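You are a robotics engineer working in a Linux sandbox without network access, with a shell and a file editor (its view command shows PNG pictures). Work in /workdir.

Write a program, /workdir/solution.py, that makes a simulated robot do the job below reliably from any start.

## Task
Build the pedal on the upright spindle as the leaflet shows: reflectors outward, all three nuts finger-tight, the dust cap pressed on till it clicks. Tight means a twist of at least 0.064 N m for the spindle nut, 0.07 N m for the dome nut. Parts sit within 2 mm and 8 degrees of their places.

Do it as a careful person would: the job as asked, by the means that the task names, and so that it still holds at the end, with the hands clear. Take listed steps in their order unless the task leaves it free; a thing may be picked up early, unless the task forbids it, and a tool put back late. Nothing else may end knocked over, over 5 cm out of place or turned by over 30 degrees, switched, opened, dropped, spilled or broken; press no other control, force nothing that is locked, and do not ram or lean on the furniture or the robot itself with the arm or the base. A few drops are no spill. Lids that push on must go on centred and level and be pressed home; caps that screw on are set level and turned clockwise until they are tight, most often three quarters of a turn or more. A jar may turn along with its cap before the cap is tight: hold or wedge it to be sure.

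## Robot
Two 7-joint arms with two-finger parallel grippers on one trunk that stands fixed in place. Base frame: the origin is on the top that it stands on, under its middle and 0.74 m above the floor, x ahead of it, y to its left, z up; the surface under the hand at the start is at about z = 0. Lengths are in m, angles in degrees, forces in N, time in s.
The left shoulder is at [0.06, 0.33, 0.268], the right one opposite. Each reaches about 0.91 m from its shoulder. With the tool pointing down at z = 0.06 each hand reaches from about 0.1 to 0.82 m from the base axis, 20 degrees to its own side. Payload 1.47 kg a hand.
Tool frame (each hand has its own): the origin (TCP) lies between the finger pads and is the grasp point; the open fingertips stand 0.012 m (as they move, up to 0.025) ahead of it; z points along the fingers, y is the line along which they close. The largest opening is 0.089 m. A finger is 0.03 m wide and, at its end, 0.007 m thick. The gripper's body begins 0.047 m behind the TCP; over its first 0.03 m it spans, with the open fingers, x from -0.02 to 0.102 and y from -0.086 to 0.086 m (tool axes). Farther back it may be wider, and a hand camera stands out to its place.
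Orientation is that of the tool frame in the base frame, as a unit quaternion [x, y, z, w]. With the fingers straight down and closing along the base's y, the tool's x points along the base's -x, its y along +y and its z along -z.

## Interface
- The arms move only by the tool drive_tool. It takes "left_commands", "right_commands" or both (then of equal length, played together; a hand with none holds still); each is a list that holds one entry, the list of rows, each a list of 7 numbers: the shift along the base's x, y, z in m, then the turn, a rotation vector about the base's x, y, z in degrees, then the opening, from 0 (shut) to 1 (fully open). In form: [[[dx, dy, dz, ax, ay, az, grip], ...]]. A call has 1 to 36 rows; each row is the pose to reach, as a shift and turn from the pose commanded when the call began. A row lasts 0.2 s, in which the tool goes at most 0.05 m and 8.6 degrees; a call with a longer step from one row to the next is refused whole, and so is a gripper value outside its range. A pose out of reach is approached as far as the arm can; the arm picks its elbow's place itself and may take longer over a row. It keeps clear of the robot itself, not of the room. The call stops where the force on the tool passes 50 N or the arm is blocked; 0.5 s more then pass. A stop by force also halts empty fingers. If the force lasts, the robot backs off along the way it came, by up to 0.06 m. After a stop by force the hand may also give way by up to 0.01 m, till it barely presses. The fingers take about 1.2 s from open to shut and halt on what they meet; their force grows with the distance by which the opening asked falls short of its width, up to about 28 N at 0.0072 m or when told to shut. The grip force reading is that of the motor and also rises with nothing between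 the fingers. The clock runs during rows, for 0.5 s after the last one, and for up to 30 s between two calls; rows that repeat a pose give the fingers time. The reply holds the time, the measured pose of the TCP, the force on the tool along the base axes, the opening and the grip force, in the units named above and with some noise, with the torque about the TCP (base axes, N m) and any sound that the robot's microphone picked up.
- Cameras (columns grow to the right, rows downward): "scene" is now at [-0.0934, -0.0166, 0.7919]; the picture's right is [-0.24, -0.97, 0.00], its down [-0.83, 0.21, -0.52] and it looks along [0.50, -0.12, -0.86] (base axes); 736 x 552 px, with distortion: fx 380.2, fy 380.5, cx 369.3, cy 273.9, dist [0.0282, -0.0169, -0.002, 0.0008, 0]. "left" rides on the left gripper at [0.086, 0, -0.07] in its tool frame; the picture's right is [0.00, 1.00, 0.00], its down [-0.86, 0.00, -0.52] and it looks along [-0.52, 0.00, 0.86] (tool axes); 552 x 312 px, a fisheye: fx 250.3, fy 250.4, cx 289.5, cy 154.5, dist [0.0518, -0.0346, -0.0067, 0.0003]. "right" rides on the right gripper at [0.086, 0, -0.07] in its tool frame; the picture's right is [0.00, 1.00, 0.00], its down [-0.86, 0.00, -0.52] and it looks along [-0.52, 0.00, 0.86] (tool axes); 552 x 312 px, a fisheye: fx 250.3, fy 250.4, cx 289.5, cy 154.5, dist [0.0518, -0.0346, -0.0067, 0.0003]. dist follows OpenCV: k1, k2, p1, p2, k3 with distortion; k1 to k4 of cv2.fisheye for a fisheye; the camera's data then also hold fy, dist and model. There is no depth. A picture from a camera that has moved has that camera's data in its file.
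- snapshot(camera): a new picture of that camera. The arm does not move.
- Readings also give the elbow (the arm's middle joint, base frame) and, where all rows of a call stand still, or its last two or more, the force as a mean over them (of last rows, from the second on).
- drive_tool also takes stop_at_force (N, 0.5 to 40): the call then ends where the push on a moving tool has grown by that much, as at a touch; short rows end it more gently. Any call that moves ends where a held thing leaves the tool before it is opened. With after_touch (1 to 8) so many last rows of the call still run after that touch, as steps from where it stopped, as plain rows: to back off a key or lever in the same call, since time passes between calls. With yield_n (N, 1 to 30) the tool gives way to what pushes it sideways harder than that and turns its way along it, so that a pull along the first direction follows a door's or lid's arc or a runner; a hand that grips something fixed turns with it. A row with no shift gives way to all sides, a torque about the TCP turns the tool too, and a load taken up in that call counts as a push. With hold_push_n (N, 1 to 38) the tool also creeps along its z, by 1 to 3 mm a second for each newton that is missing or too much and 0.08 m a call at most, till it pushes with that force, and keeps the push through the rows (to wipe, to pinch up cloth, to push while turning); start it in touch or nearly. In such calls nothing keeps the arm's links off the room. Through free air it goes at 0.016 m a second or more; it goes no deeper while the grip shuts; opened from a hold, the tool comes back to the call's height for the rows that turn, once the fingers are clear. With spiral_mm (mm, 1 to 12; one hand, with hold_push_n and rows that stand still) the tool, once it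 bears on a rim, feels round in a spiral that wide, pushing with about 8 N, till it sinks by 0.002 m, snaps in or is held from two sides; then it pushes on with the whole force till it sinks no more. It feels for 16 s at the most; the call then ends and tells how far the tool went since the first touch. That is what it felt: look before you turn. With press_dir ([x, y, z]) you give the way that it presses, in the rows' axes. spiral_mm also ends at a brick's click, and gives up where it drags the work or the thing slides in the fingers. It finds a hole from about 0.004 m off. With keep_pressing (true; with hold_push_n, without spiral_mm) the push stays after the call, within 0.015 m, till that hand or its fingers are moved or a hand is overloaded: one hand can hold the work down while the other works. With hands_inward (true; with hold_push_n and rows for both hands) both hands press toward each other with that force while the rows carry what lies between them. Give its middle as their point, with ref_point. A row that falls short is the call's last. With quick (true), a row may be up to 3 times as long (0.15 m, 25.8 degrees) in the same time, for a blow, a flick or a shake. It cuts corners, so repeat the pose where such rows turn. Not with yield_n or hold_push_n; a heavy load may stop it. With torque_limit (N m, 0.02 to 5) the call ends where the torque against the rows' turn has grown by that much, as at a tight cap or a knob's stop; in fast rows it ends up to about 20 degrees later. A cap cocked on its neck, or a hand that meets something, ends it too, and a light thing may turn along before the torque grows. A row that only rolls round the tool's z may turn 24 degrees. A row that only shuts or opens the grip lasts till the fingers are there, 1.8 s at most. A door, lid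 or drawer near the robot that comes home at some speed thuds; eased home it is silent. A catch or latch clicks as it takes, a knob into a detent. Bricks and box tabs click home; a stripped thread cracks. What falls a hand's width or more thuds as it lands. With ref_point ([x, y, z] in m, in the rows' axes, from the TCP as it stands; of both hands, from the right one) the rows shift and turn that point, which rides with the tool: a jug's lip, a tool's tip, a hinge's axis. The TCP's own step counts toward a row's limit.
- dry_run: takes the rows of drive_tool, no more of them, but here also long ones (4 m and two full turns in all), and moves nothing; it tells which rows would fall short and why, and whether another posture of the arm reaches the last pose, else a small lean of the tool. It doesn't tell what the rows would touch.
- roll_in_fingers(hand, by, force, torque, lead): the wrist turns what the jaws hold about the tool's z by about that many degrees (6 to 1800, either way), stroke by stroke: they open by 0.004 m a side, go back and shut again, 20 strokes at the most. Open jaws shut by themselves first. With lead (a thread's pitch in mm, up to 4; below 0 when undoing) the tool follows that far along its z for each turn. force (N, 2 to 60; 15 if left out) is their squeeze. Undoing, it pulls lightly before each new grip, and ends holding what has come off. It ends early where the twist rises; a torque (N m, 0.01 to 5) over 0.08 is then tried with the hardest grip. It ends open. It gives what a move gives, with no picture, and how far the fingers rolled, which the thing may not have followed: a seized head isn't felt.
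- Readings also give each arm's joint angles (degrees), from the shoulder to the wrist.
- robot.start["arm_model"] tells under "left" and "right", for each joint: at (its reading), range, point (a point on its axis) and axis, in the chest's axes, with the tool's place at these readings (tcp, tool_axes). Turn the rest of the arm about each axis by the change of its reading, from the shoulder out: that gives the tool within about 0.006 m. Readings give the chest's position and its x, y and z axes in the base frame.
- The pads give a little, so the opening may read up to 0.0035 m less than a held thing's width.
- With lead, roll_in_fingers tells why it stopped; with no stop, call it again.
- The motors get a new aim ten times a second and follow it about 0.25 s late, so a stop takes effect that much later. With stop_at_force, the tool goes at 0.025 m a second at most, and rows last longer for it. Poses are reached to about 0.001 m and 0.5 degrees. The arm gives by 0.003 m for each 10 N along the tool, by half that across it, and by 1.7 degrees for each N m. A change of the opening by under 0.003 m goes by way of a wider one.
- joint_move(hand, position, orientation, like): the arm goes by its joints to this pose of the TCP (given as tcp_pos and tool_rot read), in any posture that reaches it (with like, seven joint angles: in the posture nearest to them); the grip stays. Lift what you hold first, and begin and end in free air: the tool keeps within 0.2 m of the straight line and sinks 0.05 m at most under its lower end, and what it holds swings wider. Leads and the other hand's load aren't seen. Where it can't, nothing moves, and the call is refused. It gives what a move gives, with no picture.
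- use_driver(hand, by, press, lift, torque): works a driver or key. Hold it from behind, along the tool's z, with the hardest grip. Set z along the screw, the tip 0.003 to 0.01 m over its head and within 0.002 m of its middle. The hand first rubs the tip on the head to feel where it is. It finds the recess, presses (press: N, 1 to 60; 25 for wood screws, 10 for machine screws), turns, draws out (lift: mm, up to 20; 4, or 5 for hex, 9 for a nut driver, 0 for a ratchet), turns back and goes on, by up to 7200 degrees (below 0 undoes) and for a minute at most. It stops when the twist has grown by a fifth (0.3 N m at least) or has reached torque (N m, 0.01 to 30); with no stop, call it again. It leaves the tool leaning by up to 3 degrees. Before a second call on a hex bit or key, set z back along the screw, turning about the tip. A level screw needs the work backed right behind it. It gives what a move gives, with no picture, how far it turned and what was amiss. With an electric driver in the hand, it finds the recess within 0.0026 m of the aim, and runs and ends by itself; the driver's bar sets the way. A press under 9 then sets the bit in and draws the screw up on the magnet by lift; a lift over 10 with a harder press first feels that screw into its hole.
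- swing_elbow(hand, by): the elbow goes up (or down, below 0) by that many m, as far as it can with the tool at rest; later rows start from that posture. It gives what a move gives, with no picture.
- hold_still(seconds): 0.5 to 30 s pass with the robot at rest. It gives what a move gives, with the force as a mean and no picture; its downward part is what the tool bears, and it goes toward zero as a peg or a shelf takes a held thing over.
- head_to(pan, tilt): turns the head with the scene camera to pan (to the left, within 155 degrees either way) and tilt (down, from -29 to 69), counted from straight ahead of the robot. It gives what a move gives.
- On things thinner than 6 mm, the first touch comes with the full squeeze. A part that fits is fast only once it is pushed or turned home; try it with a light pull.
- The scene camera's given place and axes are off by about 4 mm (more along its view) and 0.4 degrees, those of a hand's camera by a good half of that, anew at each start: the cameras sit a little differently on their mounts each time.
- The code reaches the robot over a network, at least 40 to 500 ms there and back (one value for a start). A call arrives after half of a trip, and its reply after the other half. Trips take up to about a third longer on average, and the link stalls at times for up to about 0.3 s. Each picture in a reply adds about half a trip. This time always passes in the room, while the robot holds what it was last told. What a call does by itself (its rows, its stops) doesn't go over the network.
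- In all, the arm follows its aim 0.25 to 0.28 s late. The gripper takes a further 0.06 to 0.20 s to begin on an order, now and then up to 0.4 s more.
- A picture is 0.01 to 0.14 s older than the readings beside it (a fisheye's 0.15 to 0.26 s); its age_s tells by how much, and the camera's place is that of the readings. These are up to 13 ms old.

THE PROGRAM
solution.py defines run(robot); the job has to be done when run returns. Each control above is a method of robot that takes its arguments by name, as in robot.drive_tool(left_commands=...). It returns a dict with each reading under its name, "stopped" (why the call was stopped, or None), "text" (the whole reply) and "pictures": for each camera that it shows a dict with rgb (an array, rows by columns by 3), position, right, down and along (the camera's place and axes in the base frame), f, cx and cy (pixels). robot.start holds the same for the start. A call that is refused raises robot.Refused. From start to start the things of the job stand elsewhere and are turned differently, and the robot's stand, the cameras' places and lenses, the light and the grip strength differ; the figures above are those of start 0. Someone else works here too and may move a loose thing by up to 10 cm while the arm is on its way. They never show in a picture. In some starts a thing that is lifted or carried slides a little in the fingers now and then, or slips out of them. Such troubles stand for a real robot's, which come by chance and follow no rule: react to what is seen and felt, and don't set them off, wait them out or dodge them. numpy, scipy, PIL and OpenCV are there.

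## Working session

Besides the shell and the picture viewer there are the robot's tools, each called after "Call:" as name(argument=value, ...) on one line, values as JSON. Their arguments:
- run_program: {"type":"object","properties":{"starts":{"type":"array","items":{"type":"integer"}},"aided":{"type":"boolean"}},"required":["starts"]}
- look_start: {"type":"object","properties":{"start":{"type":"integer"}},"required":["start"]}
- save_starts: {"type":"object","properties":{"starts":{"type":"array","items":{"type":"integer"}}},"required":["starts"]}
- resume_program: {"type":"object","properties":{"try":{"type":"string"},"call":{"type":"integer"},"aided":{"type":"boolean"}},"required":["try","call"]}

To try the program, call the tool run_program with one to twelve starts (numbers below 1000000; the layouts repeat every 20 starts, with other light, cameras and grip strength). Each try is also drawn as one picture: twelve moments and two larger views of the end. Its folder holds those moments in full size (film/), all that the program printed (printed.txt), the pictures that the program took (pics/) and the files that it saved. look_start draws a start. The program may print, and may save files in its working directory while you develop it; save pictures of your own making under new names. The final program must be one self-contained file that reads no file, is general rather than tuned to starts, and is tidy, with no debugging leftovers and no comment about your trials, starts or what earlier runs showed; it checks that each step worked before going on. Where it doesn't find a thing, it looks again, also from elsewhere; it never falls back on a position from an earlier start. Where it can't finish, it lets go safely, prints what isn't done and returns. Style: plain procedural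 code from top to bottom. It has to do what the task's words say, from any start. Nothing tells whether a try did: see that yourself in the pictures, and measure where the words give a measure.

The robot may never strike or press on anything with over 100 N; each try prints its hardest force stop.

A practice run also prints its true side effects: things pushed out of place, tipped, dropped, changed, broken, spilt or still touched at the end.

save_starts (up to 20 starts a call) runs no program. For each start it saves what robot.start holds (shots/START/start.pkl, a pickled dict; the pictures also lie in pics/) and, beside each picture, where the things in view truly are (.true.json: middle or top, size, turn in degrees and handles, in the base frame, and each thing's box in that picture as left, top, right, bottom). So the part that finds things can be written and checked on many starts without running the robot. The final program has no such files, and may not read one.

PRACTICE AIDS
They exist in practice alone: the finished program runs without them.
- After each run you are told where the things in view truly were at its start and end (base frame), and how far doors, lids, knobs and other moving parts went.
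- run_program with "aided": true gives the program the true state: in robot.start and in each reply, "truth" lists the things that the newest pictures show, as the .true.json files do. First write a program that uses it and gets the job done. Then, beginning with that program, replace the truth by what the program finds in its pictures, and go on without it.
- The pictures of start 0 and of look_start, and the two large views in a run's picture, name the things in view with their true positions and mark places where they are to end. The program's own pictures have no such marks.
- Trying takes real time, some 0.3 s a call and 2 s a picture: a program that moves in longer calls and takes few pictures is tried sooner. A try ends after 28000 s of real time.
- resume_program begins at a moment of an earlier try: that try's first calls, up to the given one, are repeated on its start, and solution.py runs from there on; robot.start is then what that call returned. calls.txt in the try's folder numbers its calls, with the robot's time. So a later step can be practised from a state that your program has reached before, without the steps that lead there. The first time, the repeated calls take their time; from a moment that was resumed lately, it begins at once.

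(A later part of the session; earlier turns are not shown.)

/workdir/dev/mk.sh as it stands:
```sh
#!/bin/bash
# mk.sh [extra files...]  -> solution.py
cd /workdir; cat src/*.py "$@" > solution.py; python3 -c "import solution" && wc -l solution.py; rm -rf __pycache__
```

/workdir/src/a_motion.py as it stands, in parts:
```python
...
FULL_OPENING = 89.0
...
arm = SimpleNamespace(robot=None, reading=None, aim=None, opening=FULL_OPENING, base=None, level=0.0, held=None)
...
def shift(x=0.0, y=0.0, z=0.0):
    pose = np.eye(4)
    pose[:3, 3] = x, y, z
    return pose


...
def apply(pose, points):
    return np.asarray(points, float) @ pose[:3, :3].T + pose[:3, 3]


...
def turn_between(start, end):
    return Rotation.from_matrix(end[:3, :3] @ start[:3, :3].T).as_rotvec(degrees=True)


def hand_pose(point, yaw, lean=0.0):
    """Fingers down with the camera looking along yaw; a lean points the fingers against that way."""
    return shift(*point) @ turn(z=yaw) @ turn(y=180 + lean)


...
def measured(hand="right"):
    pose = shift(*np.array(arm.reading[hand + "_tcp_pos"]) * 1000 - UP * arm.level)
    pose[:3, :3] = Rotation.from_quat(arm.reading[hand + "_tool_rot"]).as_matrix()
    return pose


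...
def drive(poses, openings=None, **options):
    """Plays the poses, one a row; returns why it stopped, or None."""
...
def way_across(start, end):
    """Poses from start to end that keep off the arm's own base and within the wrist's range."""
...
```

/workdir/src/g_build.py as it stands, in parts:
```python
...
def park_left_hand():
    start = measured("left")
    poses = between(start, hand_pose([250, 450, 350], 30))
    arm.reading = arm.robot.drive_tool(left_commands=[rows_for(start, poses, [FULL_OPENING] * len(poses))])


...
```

Call:
run_program(starts=[0,4,1,9], aided=true)

```text
start 0: the program ran to its end; ended at 401 s after 348 calls; force stops 0; side effects: none; picture: runs/018_start0/film.png
truly, at the start (base frame, m): large bearing middle [0.286, 0.059, 0.025], turned -90.0 degrees; pedal barrel middle [0.42, 0.025, 0.052], turned -90.0 degrees; small bearing middle [0.286, -0.009, 0.025], turned -90.0 degrees; brass washer middle [0.346, 0.059, 0.023], turned -90.0 degrees; pedal end plate middle [0.295, -0.258, 0.019], turned -87.0 degrees; rubber tread middle [0.486, -0.225, 0.031], turned -55.0 degrees; amber reflector middle [0.35, -0.287, 0.041], turned 3.0 degrees; rubber tread middle [0.453, -0.128, 0.031], turned 159.0 degrees; amber reflector middle [0.347, -0.223, 0.041], turned 3.0 degrees; spindle nut middle [0.346, -0.009, 0.025], turned -90.0 degrees; dust cap middle [0.24, -0.089, 0.01], turned 60.0 degrees; dome nut middle [0.362, -0.359, 0.007], turned 98.0 degrees; dome nut middle [0.501, -0.139, 0.007], turned -40.0 degrees; spoke guard middle [0.451, 0.16, 0.077], turned -90.0 degrees; shiny twenty-eight-tooth sprocket middle [0.403, 0.16, 0.065], turned -90.0 degrees; shiny sixteen-tooth sprocket middle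 [0.354, 0.16, 0.041], turned -90.0 degrees
truly, at the end (base frame, m): large bearing middle [0.348, -0.13, 0.039], turned -124.0 degrees; pedal barrel middle [0.348, -0.13, 0.078], turned -86.0 degrees; small bearing middle [0.348, -0.13, 0.118], turned -111.0 degrees; brass washer middle [0.348, -0.13, 0.122], turned -115.0 degrees; pedal end plate middle [0.295, -0.258, 0.019], turned -87.0 degrees; rubber tread middle [0.486, -0.225, 0.031], turned -55.0 degrees; amber reflector middle [0.35, -0.287, 0.041], turned 3.0 degrees; rubber tread middle [0.453, -0.128, 0.031], turned 159.0 degrees; amber reflector middle [0.347, -0.223, 0.041], turned 3.0 degrees; spindle nut middle [0.345, -0.01, 0.025], turned -91.0 degrees; dust cap middle [0.24, -0.089, 0.01], turned 60.0 degrees; dome nut middle [0.362, -0.359, 0.007], turned 98.0 degrees; dome nut middle [0.501, -0.139, 0.007], turned -40.0 degrees; peg board middle [0.327, -0.256, 0.012], turned -87.0 degrees; peg board middle [0.357, 0.024, 0.019], turned -91.0 degrees; leaflet middle [0.63, -0.139, 0.133], turned -92.0 degrees
d [ 0. -0.  0.] rot [-0.  0. -0.] foot [ 347.3 -129.3  145.5] true-bel [-0.3  0.3 -0.4] yaw -116.0 tilt 0
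 376.7      held view 53 0.49 d [0.  0.1 0. ] rot [0. 0. 0.] foot [ 348.4 -129.4  138.8] true-bel [-0.4  0.4  0.3] yaw -116.0 tilt 0
 385.8      >  {'stop_at_force': 2} row 15 force   z 149.3 F [0.5, -1.2, -0.7] T [0.0, -0.03, -0.03] gap 15.0 foot [ 347.8 -129.3  126.6] true-bel [0.2 0.3 0.5] yaw -116.0 tilt 0
 385.8    in [-0.2  0.6 -4.4] foot [ 347.8 -129.3  126.6] true-bel [0.2 0.3 0.5] yaw -116.0 tilt 0
 388.0    slid foot [ 348.  -129.4  123.5] true-bel [-0.   0.4  0.6] yaw -116.0 tilt 0
Traceback (most recent call last):
  File "solution.py", line 1671, in run
    try: _run(Spy(robot))
         ~~~~^^^^^^^^^^^^
  File "solution.py", line 1583, in run
    carry_out(name, side, step)
    ~~~~~~~~~^^^^^^^^^^^^^^^^^^
  File "solution.py", line 1561, in carry_out
    return accept(KINDS[name], seat_of(name, side))
  File "solution.py", line 1428, in accept
    match, raised, pose = see_seat(sort, seat)
                          ~~~~~~~~^^^^^^^^^^^^
  File "solution.py", line 1630, in g
    try: r=f(*a,**k)
           ~^^^^^^^^
  File "solution.py", line 1344, in see_seat
    see_pedal(views)
    ~~~~~~~~~^^^^^^^
  File "solution.py", line 1630, in g
    try: r=f(*a,**k)
           ~^^^^^^^^
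  File "solution.py", line 1329, in see_pedal
    if part.kind.shape in (TREAD, END_PLATE)])
       ^^^^^^^^^^^^^^^^^^^^^^^^^^^^^^^^^^^^^
ValueError: operands could not be broadcast together with shapes (312,4,3) (136,4,3) 
Traceback (most recent call last):
  File "solution.py", line 1671, in run
    try: _run(Spy(robot))
         ~~~~^^^^^^^^^^^^
  File "solution.py", line 1583, in run
    carry_out(name, side, step)
    ~~~~~~~~~^^^^^^^^^^^^^^^^^^
  File "solution.py", line 1561, in carry_out
    return accept(KINDS[name], seat_of(name, side))
  File "solution.py", line 1428, in accept
    match, raised, pose = see_seat(sort, seat)
                          ~~~~~~~~^^^^^^^^^^^^
  File "solution.py", line 1630, in g
    try: r=f(*a,**k)
           ~^^^^^^^^
  File "solution.py", line 1344, in see_seat
    see_pedal(views)
    ~~~~~~~~~^^^^^^^
  File "solution.py", line 1630, in g
    try: r=f(*a,**k)
           ~^^^^^^^^
  File "solution.py", line 1329, in see_pedal
    if part.kind.shape in (TREAD, END_PLATE)])
       ^^^^^^^^^^^^^^^^^^^^^^^^^^^^^^^^^^^^^
ValueError: operands could not be broadcast together with shapes (312,4,3) (136,4,3) 

 400.4  END real 673

start 4: the program ran to its end; ended at 171 s after 114 calls; force stops 0; side effects: pedal barrel is still touched; picture: runs/018_start4/film.png
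truly, at the start (base frame, m): large bearing middle [0.286, 0.009, 0.025], turned -90.0 degrees; pedal barrel middle [0.421, -0.196, 0.042], turned -92.0 degrees; small bearing middle [0.286, -0.059, 0.025], turned -90.0 degrees; brass washer middle [0.346, 0.009, 0.023], turned -90.0 degrees; pedal end plate middle [0.228, -0.341, 0.019], turned -86.0 degrees; rubber tread middle [0.471, -0.416, 0.031], turned 33.0 degrees; amber reflector middle [0.284, -0.369, 0.041], turned 4.0 degrees; rubber tread middle [0.252, -0.18, 0.031], turned -49.0 degrees; amber reflector middle [0.28, -0.305, 0.041], turned 4.0 degrees; spindle nut middle [0.346, -0.059, 0.025], turned -90.0 degrees; dust cap middle [0.173, -0.103, 0.01], turned 151.0 degrees; dome nut middle [0.319, -0.123, 0.007], turned 27.0 degrees; dome nut middle [0.185, -0.175, 0.007], turned 55.0 degrees; peg board middle [0.26, -0.339, 0.012], turned -86.0 degrees; shiny twenty-eight-tooth sprocket middle [0.403, 0.11, 0.065], turned -90.0 degrees; spoke guard middle [0.451, 0.11, 0.077], turned -90.0 degrees
truly, at the end (base frame, m): large bearing middle [0.286, 0.009, 0.025], turned -90.0 degrees; pedal barrel middle [0.426, -0.28, 0.042], turned -89.0 degrees; small bearing middle [0.286, -0.059, 0.025], turned -90.0 degrees; brass washer middle [0.346, 0.009, 0.023], turned -90.0 degrees; pedal end plate middle [0.228, -0.341, 0.019], turned -86.0 degrees; rubber tread middle [0.471, -0.416, 0.031], turned 33.0 degrees; amber reflector middle [0.284, -0.369, 0.041], turned 4.0 degrees; rubber tread middle [0.252, -0.18, 0.031], turned -49.0 degrees; amber reflector middle [0.28, -0.305, 0.041], turned 4.0 degrees; spindle nut middle [0.346, -0.059, 0.025], turned -90.0 degrees; dust cap middle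 [0.173, -0.103, 0.01], turned 151.0 degrees; dome nut middle [0.319, -0.123, 0.007], turned 27.0 degrees; dome nut middle [0.185, -0.175, 0.007], turned 55.0 degrees; peg board middle [0.26, -0.339, 0.012], turned -86.0 degrees; leaflet middle [0.596, -0.171, 0.133], turned -92.0 degrees; peg board middle [0.358, -0.025, 0.019], turned -90.0 degrees
2
 147.7   close barrel views 21  [ 421.2 -196.4   41.7] yaw 88  match 1.13 true-bel [-0.2  0.4  0.3] yaw -92.0 tilt 0
 147.7   grip None
 147.7   grip yaw -92 lean 30 point [7.  0.  7.9] roll -76 clear [6, 6]
 167.3   picked gap 20.7 lean [-0.  0.] foot [ 422.2 -196.6   12.6] true-bel [ -0.4   0.6 -12.3] yaw -91.0 tilt 0
 167.3  put_down 0.0
 170.8     >  {'stop_at_force': 5} row 1 force b  z 83.5 F [-1.0, 0.0, 0.2] T [0.02, 0.01, 0.01] gap 20.7 foot [ 426.3 -280.4   12.6] true-bel [ -0.4   0.2 -12.3] yaw -89.0 tilt 0
 170.8   TROUBLE stopped in row 1 (right hand): the force on the tool changed by as much as was asked; the commanded pose now lies on the row's line, as far along as the tool got
Traceback (most recent call last):
  File "solution.py", line 1671, in run
    try: _run(Spy(robot))
         ~~~~^^^^^^^^^^^^
  File "solution.py", line 1580, in run
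    clear_round_spindle()
    ~~~~~~~~~~~~~~~~~~~^^
  File "solution.py", line 1305, in clear_round_spindle
    handle(part.kind, False, part)
    ~~~~~~^^^^^^^^^^^^^^^^^^^^^^^^
  File "solution.py", line 1287, in handle
    around = put_down(grip.tip)
  File "solution.py", line 1630, in g
    try: r=f(*a,**k)
           ~^^^^^^^^
  File "solution.py", line 1248, in put_down
    go(shift(z=6) @ place.pose, stop_at_force=5)
    ~~^^^^^^^^^^^^^^^^^^^^^^^^^^^^^^^^^^^^^^^^^^
  File "solution.py", line 157, in go
    raise Trouble(stop)
<run_path>.Trouble: stopped in row 1 (right hand): the force on the tool changed by as much as was asked; the commanded pose now lies on the row's line, as far along as the tool got
Traceback (most recent call last):
  File "solution.py", line 1671, in run
    try: _run(Spy(robot))
         ~~~~^^^^^^^^^^^^
  File "solution.py", line 1580, in run
    clear_round_spindle()
    ~~~~~~~~~~~~~~~~~~~^^
  File "solution.py", line 1305, in clear_round_spindle
    handle(part.kind, False, part)
    ~~~~~~^^^^^^^^^^^^^^^^^^^^^^^^
  File "solution.py", line 1287, in handle
    around = put_down(grip.tip)
  File "solution.py", line 1630, in g
    try: r=f(*a,**k)
           ~^^^^^^^^
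  File "solution.py", line 1248, in put_down
    go(shift(z=6) @ place.pose, stop_at_force=5)
    ~~^^^^^^^^^^^^^^^^^^^^^^^^^^^^^^^^^^^^^^^^^^
  File "solution.py", line 157, in go
    raise Trouble(stop)
<run_path>.Trouble: stopped in row 1 (right hand): the force on the tool changed by as much as was asked; the commanded pose now lies on the row's line, as far along as the tool got

 170.8  END real 362

start 1: the program ran to its end; ended at 400 s after 352 calls; force stops 0; side effects: none; picture: runs/018_start1/film.png
truly, at the start (base frame, m): large bearing middle [0.328, 0.098, 0.025], turned -92.0 degrees; pedal barrel middle [0.245, -0.034, 0.042], turned 74.0 degrees; small bearing middle [0.325, 0.03, 0.025], turned -92.0 degrees; brass washer middle [0.388, 0.095, 0.023], turned -92.0 degrees; pedal end plate middle [0.379, -0.254, 0.019], turned -91.0 degrees; rubber tread middle [0.261, -0.206, 0.031], turned -145.0 degrees; amber reflector middle [0.432, -0.286, 0.041], turned -1.0 degrees; rubber tread middle [0.246, -0.15, 0.031], turned 2.0 degrees; amber reflector middle [0.433, -0.222, 0.041], turned -1.0 degrees; spindle nut middle [0.385, 0.028, 0.025], turned -92.0 degrees; dust cap middle [0.269, -0.269, 0.01], turned -115.0 degrees; dome nut middle [0.175, -0.353, 0.007], turned -26.0 degrees; dome nut middle [0.485, -0.165, 0.007], turned 5.0 degrees; spoke guard middle [0.451, 0.21, 0.077], turned -90.0 degrees; shiny twenty-eight-tooth sprocket middle [0.403, 0.21, 0.065], turned -90.0 degrees; shiny sixteen-tooth sprocket middle [0.354, 0.21, 0.041], turned -90.0 degrees
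truly, at the end (base frame, m): large bearing middle [0.348, -0.08, 0.039], turned -112.0 degrees; pedal barrel middle [0.348, -0.079, 0.078], turned 90.0 degrees; small bearing middle [0.348, -0.08, 0.121], turned -105.0 degrees; brass washer middle [0.348, -0.08, 0.125], turned -107.0 degrees; pedal end plate middle [0.379, -0.254, 0.019], turned -91.0 degrees; rubber tread middle [0.261, -0.206, 0.031], turned -145.0 degrees; amber reflector middle [0.432, -0.286, 0.041], turned -1.0 degrees; rubber tread middle [0.246, -0.15, 0.031], turned 2.0 degrees; amber reflector middle [0.433, -0.222, 0.041], turned -1.0 degrees; spindle nut middle [0.385, 0.028, 0.025], turned -92.0 degrees; dust cap middle [0.269, -0.269, 0.01], turned -115.0 degrees; dome nut middle [0.175, -0.353, 0.007], turned -26.0 degrees; dome nut middle [0.485, -0.165, 0.007], turned 5.0 degrees; peg board middle [0.399, 0.061, 0.019], turned -92.0 degrees; peg board middle [0.411, -0.254, 0.012], turned -91.0 degrees; leaflet middle [0.627, -0.08, 0.133], turned -90.0 degrees
 >  {'stop_at_force': 3} row 5 force b  z 148.5 F [0.1, 0.1, 1.0] T [0.01, 0.0, 0.02] gap 15.0 foot [348.9 -79.4 124.8] true-bel [-0.9 -0.6  0.3] yaw -106.0 tilt 0
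 382.3      >  {'stop_at_force': 3} row 6 force b  z 148.4 F [-1.0, 0.6, 0.7] T [0.01, -0.02, -0.01] gap 15.0 foot [349.  -79.6 124.7] true-bel [-1.  -0.4  0.4] yaw -106.0 tilt 0
 386.0      >  {'stop_at_force': 3} row 6 force b  z 148.5 F [0.3, 0.3, 0.7] T [-0.07, 0.02, 0.02] gap 15.0 foot [349.  -79.5 124.8] true-bel [-0.  -0.5  0.3] yaw -106.0 tilt 0
 388.0    slid foot [349.1 -79.5 125.8] true-bel [-0.1 -0.5  0.3] yaw -106.0 tilt 0
Traceback (most recent call last):
  File "solution.py", line 1671, in run
    try: _run(Spy(robot))
         ~~~~^^^^^^^^^^^^
  File "solution.py", line 1583, in run
    carry_out(name, side, step)
    ~~~~~~~~~^^^^^^^^^^^^^^^^^^
  File "solution.py", line 1561, in carry_out
    return accept(KINDS[name], seat_of(name, side))
  File "solution.py", line 1428, in accept
    match, raised, pose = see_seat(sort, seat)
                          ~~~~~~~~^^^^^^^^^^^^
  File "solution.py", line 1630, in g
    try: r=f(*a,**k)
           ~^^^^^^^^
  File "solution.py", line 1344, in see_seat
    see_pedal(views)
    ~~~~~~~~~^^^^^^^
  File "solution.py", line 1630, in g
    try: r=f(*a,**k)
           ~^^^^^^^^
  File "solution.py", line 1329, in see_pedal
    if part.kind.shape in (TREAD, END_PLATE)])
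       ^^^^^^^^^^^^^^^^^^^^^^^^^^^^^^^^^^^^^
ValueError: operands could not be broadcast together with shapes (312,4,3) (136,4,3) 
Traceback (most recent call last):
  File "solution.py", line 1671, in run
    try: _run(Spy(robot))
         ~~~~^^^^^^^^^^^^
  File "solution.py", line 1583, in run
    carry_out(name, side, step)
    ~~~~~~~~~^^^^^^^^^^^^^^^^^^
  File "solution.py", line 1561, in carry_out
    return accept(KINDS[name], seat_of(name, side))
  File "solution.py", line 1428, in accept
    match, raised, pose = see_seat(sort, seat)
                          ~~~~~~~~^^^^^^^^^^^^
  File "solution.py", line 1630, in g
    try: r=f(*a,**k)
           ~^^^^^^^^
  File "solution.py", line 1344, in see_seat
    see_pedal(views)
    ~~~~~~~~~^^^^^^^
  File "solution.py", line 1630, in g
    try: r=f(*a,**k)
           ~^^^^^^^^
  File "solution.py", line 1329, in see_pedal
    if part.kind.shape in (TREAD, END_PLATE)])
       ^^^^^^^^^^^^^^^^^^^^^^^^^^^^^^^^^^^^^
ValueError: operands could not be broadcast together with shapes (312,4,3) (136,4,3) 

 400.1  END real 647

start 9: the program ran to its end; ended at 694 s after 464 calls; force stops 0; side effects: none; picture: runs/018_start9/film.png
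truly, at the start (base frame, m): large bearing middle [0.194, -0.222, 0.025], turned -86.0 degrees; pedal barrel middle [0.147, -0.467, 0.042], turned -56.0 degrees; small bearing middle [0.199, -0.29, 0.025], turned -86.0 degrees; brass washer middle [0.254, -0.218, 0.023], turned -86.0 degrees; pedal end plate middle [0.326, -0.535, 0.019], turned -90.0 degrees; rubber tread middle [0.272, -0.634, 0.031], turned 12.0 degrees; amber reflector middle [0.38, -0.567, 0.041], turned 0.0 degrees; rubber tread middle [0.159, -0.588, 0.031], turned 168.0 degrees; amber reflector middle [0.38, -0.503, 0.041], turned 0.0 degrees; spindle nut middle [0.258, -0.286, 0.025], turned -86.0 degrees; dust cap middle [0.283, -0.375, 0.01], turned -54.0 degrees; dome nut middle [0.428, -0.556, 0.017], turned 59.0 degrees; dome nut middle [0.281, -0.581, 0.017], turned -146.0 degrees; spoke guard middle [0.451, -0.09, 0.077], turned -90.0 degrees; shiny twenty-eight-tooth sprocket middle [0.403, -0.09, 0.065], turned -90.0 degrees; sprocket spacer middle [0.449, 0.032, 0.027], turned -90.0 degrees
truly, at the end (base frame, m): large bearing middle [0.348, -0.38, 0.039], turned 169.0 degrees; pedal barrel middle [0.348, -0.38, 0.078], turned -89.0 degrees; small bearing middle [0.348, -0.38, 0.118], turned -126.0 degrees; brass washer middle [0.348, -0.38, 0.122], turned -128.0 degrees; pedal end plate middle [0.326, -0.535, 0.019], turned -90.0 degrees; rubber tread middle [0.272, -0.634, 0.031], turned 12.0 degrees; amber reflector middle [0.38, -0.567, 0.041], turned 0.0 degrees; rubber tread middle [0.159, -0.588, 0.031], turned 168.0 degrees; amber reflector middle [0.38, -0.503, 0.041], turned 0.0 degrees; spindle nut middle [0.259, -0.286, 0.025], turned -86.0 degrees; dust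 cap middle [0.283, -0.375, 0.01], turned -54.0 degrees; dome nut middle [0.428, -0.556, 0.017], turned 59.0 degrees; dome nut middle [0.281, -0.581, 0.017], turned -146.0 degrees; peg board middle [0.268, -0.251, 0.019], turned -86.0 degrees; peg board middle [0.358, -0.535, 0.012], turned -90.0 degrees; leaflet middle [0.596, -0.424, 0.133], turned -94.0 degrees
 -0.2] rot [-0. -0. -0.] foot [ 346.1 -378.4  146.2] true-bel [-0.1  0.4 -0.1] yaw -130.0 tilt 0
 663.6      held view 71 0.52 d [0.  0.1 0. ] rot [-0.  0. -0.] foot [ 348.3 -379.7  138.5] true-bel [ 0.7 -0.3 -0.4] yaw -130.0 tilt 0
 675.3    in [ 0.3 -0.9 -4.7] foot [ 348.1 -380.8  126.3] true-bel [-0.1 -0.2 -0.2] yaw -130.0 tilt 1
 677.6      >  {'stop_at_force': 3} row 7 force b  z 147.3 F [1.3, 1.2, -0.9] T [0.01, -0.07, -0.02] gap 15.4 foot [ 347.4 -380.3  123.6] true-bel [ 0.6  0.3 -0.5] yaw -130.0 tilt 1
 677.6    slid foot [ 347.4 -380.3  123.6] true-bel [ 0.6  0.3 -0.5] yaw -130.0 tilt 1
Traceback (most recent call last):
  File "solution.py", line 1671, in run
    try: _run(Spy(robot))
         ~~~~^^^^^^^^^^^^
  File "solution.py", line 1583, in run
    carry_out(name, side, step)
    ~~~~~~~~~^^^^^^^^^^^^^^^^^^
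  File "solution.py", line 1561, in carry_out
    return accept(KINDS[name], seat_of(name, side))
  File "solution.py", line 1428, in accept
    match, raised, pose = see_seat(sort, seat)
                          ~~~~~~~~^^^^^^^^^^^^
  File "solution.py", line 1630, in g
    try: r=f(*a,**k)
           ~^^^^^^^^
  File "solution.py", line 1344, in see_seat
    see_pedal(views)
    ~~~~~~~~~^^^^^^^
  File "solution.py", line 1630, in g
    try: r=f(*a,**k)
           ~^^^^^^^^
  File "solution.py", line 1329, in see_pedal
    if part.kind.shape in (TREAD, END_PLATE)])
       ^^^^^^^^^^^^^^^^^^^^^^^^^^^^^^^^^^^^^
ValueError: operands could not be broadcast together with shapes (312,4,3) (136,4,3) 
Traceback (most recent call last):
  File "solution.py", line 1671, in run
    try: _run(Spy(robot))
         ~~~~^^^^^^^^^^^^
  File "solution.py", line 1583, in run
    carry_out(name, side, step)
    ~~~~~~~~~^^^^^^^^^^^^^^^^^^
  File "solution.py", line 1561, in carry_out
    return accept(KINDS[name], seat_of(name, side))
  File "solution.py", line 1428, in accept
    match, raised, pose = see_seat(sort, seat)
                          ~~~~~~~~^^^^^^^^^^^^
  File "solution.py", line 1630, in g
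    try: r=f(*a,**k)
           ~^^^^^^^^
  File "solution.py", line 1344, in see_seat
    see_pedal(views)
    ~~~~~~~~~^^^^^^^
  File "solution.py", line 1630, in g
    try: r=f(*a,**k)
           ~^^^^^^^^
  File "solution.py", line 1329, in see_pedal
    if part.kind.shape in (TREAD, END_PLATE)])
       ^^^^^^^^^^^^^^^^^^^^^^^^^^^^^^^^^^^^^
ValueError: operands could not be broadcast together with shapes (312,4,3) (136,4,3) 

 693.4  END real 899
```

```bash
cd /workdir; for s in 0 1 9 4; do echo == $s; grep -v -e '^  File' -e '^    [ a-z~^]*[a-z~^]' -e Traceback -e ValueError runs/018_start$s/printed.txt | cut -c1-200; done
```

```text
== 0
   2.6  survey
  95.3  mount [-3.  -1.5 -3. ] offset [ 0.9 -0.3  1.2] level -0.43 stand [ 348.  -129.8    0. ] leaflets 3 real 305
  95.3  end plate 294 -257 1.05; barrel 419 25 1.12; tread 452 -127 0.98; tread 486 -225 1.05; dust cap 239 -88 1.09; reflector 347 -222 1.08; reflector 350 -287 0.97; small bearing 285 -8 1.16; large
  95.3  fit_large_bearing
 136.7    close large bearing views 21  [285.9  59.2  25. ] yaw 2  match 1.71 true-bel [ 0.1 -0.2  0. ] yaw -90.0 tilt 0
 136.7    grip yaw -103 lean -0 point [ 0.   0.  19.4] roll -27 clear [6, 6]
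 152.6    picked gap 21.8 lean [-0. -0.] foot [286.9  59.8  39.3] true-bel [ 0.1  0.2 -0.3] yaw -90.0 tilt 0
 156.3     held view 25 0.63 d [-0.2  0.  -0.2] rot [-0.  -0.1  0. ] foot [ 349.2 -130.3  146.3] true-bel [-0.2  0.3 -0.3] yaw -121.0 tilt 0
 163.3      held view 26 0.67 d [-0.1  0.1 -0.1] rot [-0.  -0.1  0. ] foot [ 347.6 -128.8  139.2] true-bel [ 0.4 -0.2 -0.2] yaw -121.0 tilt 0
 173.2    in [-0.7 -0.4 -6.1] foot [ 347.3 -130.3  124.9] true-bel [0.7 0.3 0.1] yaw -121.0 tilt 0
 180.1    slid foot [ 347.6 -129.8   68.6] true-bel [ 0.4 -0.2 -0.6] yaw -121.0 tilt 0
 193.8   seat view 28 large bearing pedal 0.1 [0. 0.] match 1.31 raised 0.2 off [-0.2  0.1  0.2] yaw -3.6 true-bel [ 0.2 -0.2 -0.2] yaw -125.0 tilt 0
 193.8  fit_barrel
 205.8    close barrel views 30  [419.9  25.3  51.7] yaw 90  match 1.29 true-bel [ 0.1 -0.3  0.3] yaw -90.0 tilt 0
 205.8    grip yaw 90 lean -0 point [0.  0.  7.9] roll 130 clear [6, 6]
 224.7    picked gap 20.9 lean [ 0. -0.] foot [420.8  24.3  22.4] true-bel [ 0.3 -0.2 -0.1] yaw -90.0 tilt 0
 228.2     held view 34 0.45 d [-0.   0.1  0.2] rot [-0.1 -0.1 -0. ] foot [ 347.7 -130.8  144.4] true-bel [ 0.4 -0.1 -0.2] yaw -90.0 tilt 0
 235.3      held view 35 0.44 d [-0.   0.1  0.1] rot [-0.  -0.1 -0.3] foot [ 347.3 -129.1  138.7] true-bel [ 0.6  0.3 -0.4] yaw -90.0 tilt 0
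 245.2    in [ 0.1  0.5 -4.3] foot [ 348.2 -129.4  126.7] true-bel [ 0.   0.4 -1.4] yaw -86.0 tilt 0
 253.7      >  {'stop_at_force': 3} row 7 force b  z 113.8 F [-0.3, -0.4, 0.5] T [-0.04, 0.03, -0.03] gap 20.9 foot [ 348.1 -129.2   37.7] true-bel [ 0.1  0.4 -1.4] yaw -86.0 tilt 0
 257.0      >  {'stop_at_force': 3} row 4 force b  z 114.1 F [0.0, 0.1, -0.3] T [-0.06, 0.01, -0.01] gap 20.9 foot [ 347.8 -129.3   38. ] true-bel [ 0.4  0.3 -1.7] yaw -86.0 tilt 0
 260.9      >  {'stop_at_force': 3} row 6 force b  z 114.3 F [0.0, -0.2, 0.1] T [-0.06, -0.01, 0.0] gap 20.9 foot [ 348.2 -129.7   38.2] true-bel [ 0.  -0.3 -1.9] yaw -86.0 tilt 0
 264.3      >  {'stop_at_force': 3} row 4 force b  z 114.3 F [-0.1, -0.9, -0.7] T [-0.01, 0.03, -0.04] gap 20.9 foot [ 348.4 -129.1   38.2] true-bel [-0.2  0.3 -1.9] yaw -86.0 tilt 0
 266.3    slid foot [ 348.  -129.7   39.5] true-bel [ 0.2 -0.3 -1.2] yaw -86.0 tilt 0
 279.3   seat view 37 barrel pedal 94.0 [-0.4  0.1] match 1.26 raised -0.0 off [ 0.  0. -0.] yaw -0.0 true-bel [ 0.3 -0.2  0.3] yaw -86.0 tilt 0
 279.3  fit_small_bearing
 290.8    close small bearing views 39  [285.1  -9.5  24.5] yaw 4  match 1.02 true-bel [-0.1  0.5  0.5] yaw -91.0 tilt 0
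 290.8    grip yaw 4 lean -0 point [ 0.   0.  21.5] roll -87 clear [6, 6]
 302.2    picked gap 16.0 lean [-0. -0.] foot [285.1  -9.3  39.1] true-bel [-1.1  0.3  0.4] yaw -91.0 tilt 0
 305.5     held view 43 0.31 d [0.1 0.  0.1] rot [-0.   0.1 -0. ] foot [ 347.3 -129.4  143.4] true-bel [-0.3  0.5  0.1] yaw -109.0 tilt 0
 312.2      held view 44 0.28 d [ 0.2 -0.   0.1] rot [-0.   0.1  0. ] foot [ 347.9 -130.2  138.6] true-bel [-0.9  0.2 -0.1] yaw -109.0 tilt 1
 321.6    in [-0.1 -0.2 -4.3] foot [ 348.  -130.   126.7] true-bel [0.  0.  0.8] yaw -109.0 tilt 1
 324.6    slid foot [ 348.2 -130.2  118.4] true-bel [-0.2  0.2  0.1] yaw -109.0 tilt 1
 337.1   seat view 46 small bearing pedal 94.2 [-0.1 -0. ] match 1.00 raised -0.1 off [-0.8 -0.2 -0.1] yaw 0.8 true-bel [-0.1  0.6  0.1] yaw -111.0 tilt 0
 337.1  fit_washer
 349.1    close washer views 48  [346.1  58.1  22.9] yaw 13  match 1.17 true-bel [-0.1 -0.1  0.1] yaw -91.0 tilt 0
 349.1    grip yaw -2 lean 0 point [ 0.   0.  21.7] roll -135 clear [6, 6]
 366.1    picked gap 15.0 lean [-0.  0.] foot [345.6  58.3  41.1] true-bel [-0.6 -0.3 -0. ] yaw -91.0 tilt 0
 369.9     held view 52 0.54 d [ 0. -0.  0.] rot [-0.  0. -0.] foot [ 347.3 -129.3  145.5] true-bel [-0.3  0.3 -0.4] yaw -116.0 tilt 0
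 376.7      held view 53 0.49 d [0.  0.1 0. ] rot [0. 0. 0.] foot [ 348.4 -129.4  138.8] true-bel [-0.4  0.4  0.3] yaw -116.0 tilt 0
 385.8      >  {'stop_at_force': 2} row 15 force   z 149.3 F [0.5, -1.2, -0.7] T [0.0, -0.03, -0.03] gap 15.0 foot [ 347.8 -129.3  126.6] true-bel [0.2 0.3 0.5] yaw -116.0 tilt 0
 385.8    in [-0.2  0.6 -4.4] foot [ 347.8 -129.3  126.6] true-bel [0.2 0.3 0.5] yaw -116.0 tilt 0
 388.0    slid foot [ 348.  -129.4  123.5] true-bel [-0.   0.4  0.6] yaw -116.0 tilt 0

 400.4  END real 673
== 1
   3.2  survey
  94.0  mount [1.2 1.5 0.1] offset [-0.1  0.7  0.2] level -0.45 stand [348.4 -79.2   0. ] leaflets 3 real 261
  94.0  end plate 378 -252 1.02; barrel 244 -32 1.19; tread 246 -149 1.00; tread 261 -205 1.17; dust cap 269 -267 0.97; reflector 432 -285 1.03; reflector 433 -221 0.98; small bearing 325 30 1.30; lar
  94.0  fit_large_bearing
 134.6    close large bearing views 21  [328.   98.1  25. ] yaw -0  match 1.74 true-bel [-0.  -0.1  0. ] yaw -92.0 tilt 0
 134.6    grip yaw -105 lean -0 point [ 0.   0.  19.4] roll -21 clear [6, 6]
 146.7    picked gap 21.7 lean [-0. -0.] foot [327.7  97.6  39.6] true-bel [-0.7 -0.6  0.4] yaw -92.0 tilt 0
 150.1     held view 25 0.64 d [-0.3  0.2 -0.2] rot [-0.  -0.1  0. ] foot [348.  -80.7 146.2] true-bel [-0.  -0.3 -0.2] yaw -106.0 tilt 0
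 156.7      held view 26 0.66 d [ 0.1 -0.2  0.1] rot [-0. -0.  0.] foot [347.6 -78.6 139.3] true-bel [-0.6 -0.4 -0.3] yaw -106.0 tilt 0
 166.2    in [-0.4 -0.1 -4.9] foot [348.  -79.3 126.1] true-bel [-0.  -0.7 -0.1] yaw -106.0 tilt 0
 173.7    slid foot [347.8 -78.7  67.7] true-bel [-0.8 -0.3  0.3] yaw -106.0 tilt 0
 186.8   seat view 28 large bearing pedal -0.0 [0. 0.] match 1.32 raised -0.1 off [-0.2 -0.5 -0.1] yaw -0.2 true-bel [-0.3 -0.3  0.1] yaw -113.0 tilt 0
 186.8  fit_barrel
 197.6    close barrel views 30  [245.  -33.2  41.7] yaw 74  match 1.23 true-bel [-0.  -0.8  0.3] yaw 74.0 tilt 0
 197.6    grip yaw -106 lean -0 point [0.  0.  7.9] roll -8 clear [6, 6]
 209.3    picked gap 21.0 lean [0. 0.] foot [245.3 -32.8  11.3] true-bel [-0.2 -0.3 -0. ] yaw 74.0 tilt 0
 212.5     held view 34 0.47 d [ 0.1 -0.2  0.2] rot [ 0.1 -0.1 -0.1] foot [349.3 -78.9 145.9] true-bel [-0.3 -1.1 -0.6] yaw 90.0 tilt 0
 219.0      held view 35 0.48 d [-0.   0.2  0. ] rot [-0.1 -0.1  0. ] foot [348.4 -78.9 139.6] true-bel [-0.4 -0.3 -0.4] yaw 90.0 tilt 0
 228.7    in [-0.9  0.6 -4. ] foot [347.6 -78.7 127. ] true-bel [-0.6 -0.2  0.2] yaw 90.0 tilt 0
 237.9      >  {'stop_at_force': 3} row 10 force   z 113.2 F [-0.1, -0.4, -0.4] T [-0.01, 0.01, -0.02] gap 21.0 foot [347.4 -79.   36.6] true-bel [-0.4 -1.  -0.4] yaw 90.0 tilt 0
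 237.9    slid foot [347.4 -79.   36.6] true-bel [-0.4 -1.  -0.4] yaw 90.0 tilt 0
 252.2   seat view 37 barrel pedal 90.5 [-0.8  0.3] match 1.13 raised 0.1 off [ 0.  -0.   0.1] yaw -0.0 true-bel [-0.7 -0.1  0.1] yaw 90.0 tilt 0
 252.2  fit_small_bearing
 263.1    close small bearing views 39  [325.6  30.1  24.5] yaw 0  match 1.02 true-bel [-0.6 -0.1  0.5] yaw -92.0 tilt 0
 263.1    grip yaw -15 lean -0 point [ 0.   0.  21.5] roll -113 clear [6, 6]
 275.5    picked gap 15.7 lean [-0. -0.] foot [325.2  30.3  39.3] true-bel [-0.2 -0.3  0.2] yaw -92.0 tilt 0
 278.5     held view 43 0.35 d [0.1 0.1 0.1] rot [-0.  0.  0.] foot [349.3 -79.4 144.5] true-bel [-0.3  0.4 -0. ] yaw -107.0 tilt 0
 285.1      held view 44 0.32 d [0.  0.1 0. ] rot [-0.  0.  0.] foot [348.2 -79.2 139.2] true-bel [-0.2  0.2  0.3] yaw -107.0 tilt 0
 295.0    in [-0.6 -0.8 -4.8] foot [347.9 -80.  126.2] true-bel [0.1 0.  0.3] yaw -107.0 tilt 0
 298.9      >  {'stop_at_force': 3} row 3 force b  z 145.8 F [0.8, -0.4, 1.9] T [-0.03, 0.01, -0.02] gap 15.7 foot [348.3 -80.1 119.8] true-bel [-0.3  0.1 -0.3] yaw -107.0 tilt 0
 302.6      >  {'stop_at_force': 3} row 6 force b  z 145.7 F [0.0, -0.5, 0.5] T [-0.01, 0.01, 0.03] gap 15.7 foot [348.7 -79.6 119.7] true-bel [-0.7 -0.4 -0.2] yaw -107.0 tilt 0
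 306.6      >  {'stop_at_force': 3} row 6 force b  z 145.8 F [-0.9, 0.1, 0.5] T [0.0, 0.05, -0.01] gap 15.7 foot [348.5 -79.9 119.8] true-bel [-0.5 -0.1 -0.3] yaw -107.0 tilt 0
 308.5    slid foot [348.8 -79.7 120.8] true-bel [-0.8 -0.3 -0.3] yaw -107.0 tilt 0
 320.2   seat view 46 small bearing pedal 90.4 [-0.8  0. ] match 0.89 raised 4.4 off [ 0.8 -0.5  4.4] yaw 12.5 true-bel [-0.1 -1.6 -0.4] yaw -108.0 tilt 10
 320.2  fit_washer
 331.3    close washer views 48  [388.1  96.1  22.9] yaw 15  match 1.46 true-bel [-0.1 -1.1  0.1] yaw -92.0 tilt 0
 331.3    grip yaw 30 lean 0 point [ 0.   0.  21.7] roll -153 clear [6, 4]
 352.7    picked gap 15.0 lean [-0. -0.] foot [388.3  95.9 109.8] true-bel [-0.3  0.1  0.3] yaw -92.0 tilt 0
 355.7     held view 52 0.57 d [0.  0.1 0. ] rot [-0.  0.  0.] foot [348.8 -78.1 144.8] true-bel [-0.8  0.1  0.3] yaw -106.0 tilt 0
 362.4      held view 53 0.50 d [0.1 0.1 0.1] rot [-0.  0. -0.] foot [347.9 -78.9 139.5] true-bel [-0.9 -0.1 -0.4] yaw -106.0 tilt 0
 368.4      >  {'stop_at_force': 2} row 15 force   z 150.2 F [1.0, -0.2, 0.8] T [-0.02, 0.01, 0.0] gap 15.0 foot [348.2 -78.8 126.5] true-bel [-0.2 -0.2  0.6] yaw -106.0 tilt 0
 368.4    in [-0.3  0.5 -4.5] foot [348.2 -78.8 126.5] true-bel [-0.2 -0.2  0.6] yaw -106.0 tilt 0
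 370.8      >  {'stop_at_force': 3} row 8 force b  z 148.4 F [-0.6, -0.5, 0.8] T [-0.04, -0.03, 0.0] gap 15.0 foot [348.9 -79.7 124.7] true-bel [-0.9 -0.3  0.4] yaw -106.0 tilt 0
 374.8      >  {'stop_at_force': 3} row 6 force b  z 148.5 F [0.8, 0.1, 0.8] T [0.02, -0.01, -0.01] gap 15.0 foot [348.6 -79.6 124.8] true-bel [-0.6 -0.4  0.3] yaw -106.0 tilt 0
 378.6      >  {'stop_at_force': 3} row 5 force b  z 148.5 F [0.1, 0.1, 1.0] T [0.01, 0.0, 0.02] gap 15.0 foot [348.9 -79.4 124.8] true-bel [-0.9 -0.6  0.3] yaw -106.0 tilt 0
 382.3      >  {'stop_at_force': 3} row 6 force b  z 148.4 F [-1.0, 0.6, 0.7] T [0.01, -0.02, -0.01] gap 15.0 foot [349.  -79.6 124.7] true-bel [-1.  -0.4  0.4] yaw -106.0 tilt 0
 386.0      >  {'stop_at_force': 3} row 6 force b  z 148.5 F [0.3, 0.3, 0.7] T [-0.07, 0.02, 0.02] gap 15.0 foot [349.  -79.5 124.8] true-bel [-0.  -0.5  0.3] yaw -106.0 tilt 0
 388.0    slid foot [349.1 -79.5 125.8] true-bel [-0.1 -0.5  0.3] yaw -106.0 tilt 0

 400.1  END real 647
== 9
   3.9  survey
 125.7  mount [ 0.3 -0.5  0.3] offset [ 0.8 -0.3  0. ] level 0.01 stand [ 347.8 -379.9    0. ] leaflets 4 real 302
 125.7  end plate 325 -534 1.04; barrel 147 -466 1.14; tread 158 -587 1.10; tread 271 -633 0.95; dust cap 283 -375 1.06; reflector 380 -566 0.98; reflector 379 -502 1.13; small bearing 198 -289 0.90; 
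 125.7  fit_large_bearing
 174.8    close large bearing views 21  [ 194.1 -221.8   25. ] yaw 1  match 1.64 true-bel [-0.1 -0.2 -0. ] yaw -86.0 tilt 0
 174.8    grip None
 174.8    grip yaw -164 lean -15 point [ 0.   0.  19.4] roll -18 clear [6, 6]
 198.0    picked gap 21.7 lean [0. 0.] foot [ 193.2 -222.8   43.3] true-bel [ 0.8 -0.2 -0.3] yaw -86.0 tilt 0
 198.0   put_down 0.0
 205.8      >  {'stop_at_force': 2.5} row 9 force b  z 28.3 F [0.2, -0.6, 0.0] T [0.02, 0.0, -0.01] gap 21.7 foot [ 442.2 -270.     3.7] true-bel [-0.2 -0.   0.3] yaw -162.0 tilt 0
 209.6   search
 252.2    close large bearing views 30  [ 441.9 -270.5    3. ] yaw 1  match 1.80 true-bel [ 0.1  0.5 -0. ] yaw -160.0 tilt 0
 252.2    grip yaw -224 lean 0 point [ 0.   0.  19.4] roll 53 clear [6, 6]
 265.1      >  {'stop_at_force': 2} row 9 force b  z 25.0 F [-0.2, -0.7, 1.1] T [0.01, 0.04, -0.02] gap 30.7 
 270.6    picked gap 21.9 lean [-0.  0.] foot [ 440.9 -270.5   12.4] true-bel [ 0.1  0.5 -0.4] yaw -160.0 tilt 0
 274.9     held view 34 0.48 d [-0.3  0.2 -0.3] rot [ 0.  -0.1  0. ] foot [ 347.2 -380.6  146.3] true-bel [-0.2 -0.4 -0.3] yaw -176.0 tilt 0
 280.9      held view 35 0.55 d [-0.1  0.1 -0.1] rot [-0.  -0.1  0. ] foot [ 347.6 -380.   138.8] true-bel [0.4 0.  0.2] yaw -176.0 tilt 0
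 292.9    in [ 0.4  0.3 -4.7] foot [ 348.2 -379.6  126.3] true-bel [ 0.8  0.6 -0.3] yaw -176.0 tilt 0
 300.0    slid foot [ 348.  -380.7   68.4] true-bel [-0.   0.7 -0.4] yaw -176.0 tilt 0
 316.9   seat view 37 large bearing pedal 0.0 [0. 0.] match 1.35 raised 0.2 off [ 0.3 -0.1  0.2] yaw -1.5 true-bel [-0.2  0.  -0.2] yaw 169.0 tilt 0
 316.9  fit_barrel
 336.7    close barrel views 39  [ 147.1 -466.9   41.8] yaw 123  match 1.17 true-bel [-0.1 -0.1  0.2] yaw -56.0 tilt 0
 336.7    grip None
 336.7    grip None
 336.7    grip yaw -237 lean -0 point [0.  0.  7.9] roll -6 clear [6, 0]
 361.2    picked gap 20.6 lean [ 0. -0.] foot [ 146.5 -467.1  205.2] true-bel [0.5 0.1 0. ] yaw -56.0 tilt 0
 365.7     held view 43 0.45 d [ 0.3 -0.   0.2] rot [0.  0.1 0.2] foot [ 347.5 -381.2  145.4] true-bel [ 0.5  0.1 -0.1] yaw -90.0 tilt 0
 375.1      held view 44 0.47 d [0.  0.2 0.1] rot [-0.   0.   0.1] foot [ 346.8 -379.1  139. ] true-bel [0.1 0.1 0.2] yaw -89.0 tilt 0
 387.4    in [-0.4  0.9 -4.7] foot [ 347.4 -379.   126.3] true-bel [-0.2  0.2 -0.1] yaw -90.0 tilt 1
 397.2      >  {'stop_at_force': 3} row 10 force   z 112.8 F [-0.1, -0.4, 1.2] T [0.01, 0.01, 0.02] gap 20.6 foot [ 347.8 -379.8   36.4] true-bel [ 0.4 -0.1 -0.2] yaw -89.0 tilt 0
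 397.2    slid foot [ 347.8 -379.8   36.4] true-bel [ 0.4 -0.1 -0.2] yaw -89.0 tilt 0
 415.5   seat view 46 barrel pedal 90.3 [-0.2  0. ] match 1.15 raised 0.2 off [-0.   0.   0.2] yaw -0.0 true-bel [ 0.3 -0.1  0. ] yaw -89.0 tilt 0
 415.5  fit_small_bearing
 432.6    close small bearing views 48  [ 198.3 -289.9   24.5] yaw 2  match 1.17 true-bel [ 0.7 -0.1  0.5] yaw -86.0 tilt 0
 432.6    grip None
 432.6       dry: row 26, 27, 28, 29, 30 (row 26: joint 2, 7 at its end (1 is at the shoulder); short by 0.001 m and 99.0 degrees; another posture o
 432.6       dry: row 26, 27, 28, 29, 30, 31, 32 (row 26: joint 2, 7 at its end (1 is at the shoulder); short by 0.001 m and 100.0 degrees; another 
 432.6       dry: row 25, 26, 27, 28, 29, 30, 31, 32, 33 (row 25: joint 2, 7 at its end (1 is at the shoulder); short by 0.001 m and 101.0 degrees; 
 432.6    grip yaw -148 lean -30 point [ 0.   0.  21.5] roll 48 clear [6, 6]
 457.2    picked gap 15.9 lean [ 0. -0.] foot [ 199.5 -291.1   45.2] true-bel [0.5 0.1 0.3] yaw -86.0 tilt 0
 457.2   put_down 0.0
 465.3      >  {'stop_at_force': 2.5} row 9 force b  z 29.3 F [-0.2, 0.1, 0.7] T [0.0, 0.01, -0.01] gap 15.9 foot [ 196.7 -463.8    5.7] true-bel [ 0.3 -0.2 -0.2] yaw -149.0 tilt 2
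 469.0   search
 514.2    close small bearing views 57  [ 197.4 -464.1    2.5] yaw 2  match 1.14 true-bel [-0.4  0.1  0.5] yaw -154.0 tilt 0
 514.2    grip yaw -148 lean 0 point [ 0.   0.  21.5] roll -19 clear [6, 2]
 541.7    picked gap 16.0 lean [ 0. -0.] foot [ 195.8 -463.4  106.5] true-bel [ 0.2 -0.6 -0. ] yaw -154.0 tilt 1
 545.7     held view 61 0.44 d [-0.1 -0.  -0.1] rot [0. 0. 0.] foot [ 347.1 -380.5  143.6] true-bel [-0.1 -0.5 -0.1] yaw -126.0 tilt 0
 555.1      held view 62 0.38 d [-0.1  0.2 -0.1] rot [ 0. -0. -0.] foot [ 347.1 -379.7  138.1] true-bel [-0.1 -0.3 -0.6] yaw -126.0 tilt 0
 565.6      >  {'stop_at_force': 2} row 8 force b  z 157.2 F [0.4, 0.0, 0.2] T [0.0, 0.02, 0.04] gap 15.5 foot [ 348.6 -379.5  130.8] true-bel [-0.6  0.5 -0.3] yaw -126.0 tilt 0
 576.2      >  {'stop_at_force': 2} row 7 force b  z 156.8 F [-0.8, -0.2, -0.7] T [0.01, -0.02, 0.0] gap 15.5 foot [ 348.6 -380.   130.4] true-bel [ 0.4 -0.  -0.9] yaw -126.0 tilt 0
 588.8    in [-0.2 -0.  -4.9] foot [ 347.6 -379.9  126.1] true-bel [ 0.4 -0.1 -0.6] yaw -126.0 tilt 0
 593.1      >  {'stop_at_force': 3} row 9 force b  z 145.2 F [0.2, -1.2, 0.8] T [0.04, -0.03, -0.04] gap 15.5 foot [ 347.6 -379.9  118.8] true-bel [ 0.4 -0.1 -0.3] yaw -126.0 tilt 0
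 593.1    slid foot [ 347.6 -379.9  118.8] true-bel [ 0.4 -0.1 -0.3] yaw -126.0 tilt 0
 609.1   seat view 64 small bearing pedal 90.2 [0.2 0. ] match 1.06 raised -0.0 off [ 0.2 -0.7 -0. ] yaw 0.2 true-bel [-0.7 -0.3  0. ] yaw -126.0 tilt 0
 609.1  fit_washer
 626.0    close washer views 66  [ 253.8 -218.3   22.9] yaw -14  match 1.47 true-bel [0.2 0.3 0.1] yaw -86.0 tilt 0
 626.0    grip yaw -134 lean 0 point [ 0.   0.  21.7] roll -1 clear [6, 6]
 648.6    picked gap 15.4 lean [0. 0.] foot [ 254.  -218.8   40.4] true-bel [ 0.  -0.2 -0.3] yaw -86.0 tilt 0
 654.6     held view 70 0.58 d [-0.2  0.  -0.2] rot [-0. -0. -0.] foot [ 346.1 -378.4  146.2] true-bel [-0.1  0.4 -0.1] yaw -130.0 tilt 0
 663.6      held view 71 0.52 d [0.  0.1 0. ] rot [-0.  0. -0.] foot [ 348.3 -379.7  138.5] true-bel [ 0.7 -0.3 -0.4] yaw -130.0 tilt 0
 675.3    in [ 0.3 -0.9 -4.7] foot [ 348.1 -380.8  126.3] true-bel [-0.1 -0.2 -0.2] yaw -130.0 tilt 1
 677.6      >  {'stop_at_force': 3} row 7 force b  z 147.3 F [1.3, 1.2, -0.9] T [0.01, -0.07, -0.02] gap 15.4 foot [ 347.4 -380.3  123.6] true-bel [ 0.6  0.3 -0.5] yaw -130.0 tilt 1
 677.6    slid foot [ 347.4 -380.3  123.6] true-bel [ 0.6  0.3 -0.5] yaw -130.0 tilt 1

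 693.4  END real 899
== 4
   3.6  survey
 106.8  mount [-0.7  0.2 -4.8] offset [0.7 0.1 0.1] level -0.04 stand [ 348.2 -180.     0. ] leaflets 3 real 289
 106.8  end plate 227 -340 1.00; barrel 421 -196 1.10; tread 251 -179 0.95; tread 471 -416 0.90; dust cap 172 -103 1.06; reflector 279 -305 0.97; reflector 283 -369 0.89; small bearing 286 -58 1.13; l
 147.7   close barrel views 21  [ 421.2 -196.4   41.7] yaw 88  match 1.13 true-bel [-0.2  0.4  0.3] yaw -92.0 tilt 0
 147.7   grip None
 147.7   grip yaw -92 lean 30 point [7.  0.  7.9] roll -76 clear [6, 6]
 167.3   picked gap 20.7 lean [-0.  0.] foot [ 422.2 -196.6   12.6] true-bel [ -0.4   0.6 -12.3] yaw -91.0 tilt 0
 167.3  put_down 0.0
 170.8     >  {'stop_at_force': 5} row 1 force b  z 83.5 F [-1.0, 0.0, 0.2] T [0.02, 0.01, 0.01] gap 20.7 foot [ 426.3 -280.4   12.6] true-bel [ -0.4   0.2 -12.3] yaw -89.0 tilt 0
 170.8   TROUBLE stopped in row 1 (right hand): the force on the tool changed by as much as was asked; the commanded pose now lies on the row's line, as far along as the tool got
<run_path>.Trouble: stopped in row 1 (right hand): the force on the tool changed by as much as was asked; the commanded pose now lies on the row's line, as far along as the tool got
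<run_path>.Trouble: stopped in row 1 (right hand): the force on the tool changed by as much as was asked; the commanded pose now lies on the row's line, as far along as the tool got

 170.8  END real 362
```

```bash
cd /workdir; cat > dev/x1.py <<'E'

np.set_printoptions(linewidth=220, suppress=True, precision=1)
def run(robot):
    arm.robot, arm.reading, arm.level, arm.held = robot, robot.start, 0.0, None
    arm.aim, arm.opening = measured(), FULL_OPENING
    arm.base = np.array(robot.start["arm_model"]["right"]["point"][0]) * 1000
    park_left_hand()
    G=hand_pose([348,-180,230],0)
    drive(way_across(arm.aim,G))
    def err():
        m=measured(); return np.r_[apply(m,[0,0,25])-apply(arm.aim,[0,0,25]),turn_between(arm.aim,m)]
    def series(tag,moves,**o):
        out=[]
        for mv in moves:
            drive([shift(*mv)@arm.aim]*o.get('rows',1),**o.get('opt',{})); out.append(err())
        out=np.array(out); print(tag)
        for k in range(3): print('   ','xyz'[k],out[:,k])
        print('    rot rms',out[:,3:].std(0).round(2).tolist())
    series('still',[(0,0,0)]*14)
    out=[]
    for k in range(8): arm.reading=robot.hold_still(seconds=1.0); out.append(err())
    print('hold_still',np.array(out)[:,:3].T)
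    series('z-0.5',[(0,0,-0.5)]*14)
    series('z+0.5',[(0,0,0.5)]*14)
    series('x+0.2',[(0.2,0,0)]*14)
    series('x-0.2',[(-0.2,0,0)]*14)
    series('y+0.2',[(0,0.2,0)]*14)
    series('y-0.2',[(0,-0.2,0)]*14)
    series('z+-3',[(0,0,3),(0,0,-3)]*7)
    series('z-4',[(0,0,-4)]*10)
    series('z-0.5 force',[(0,0,-0.5)]*14,opt=dict(stop_at_force=2))
    series('still',[(0,0,0)]*8)
    print(arm.reading['text'])
E
dev/mk.sh dev/x1.py
```

```text
1619 solution.py
```

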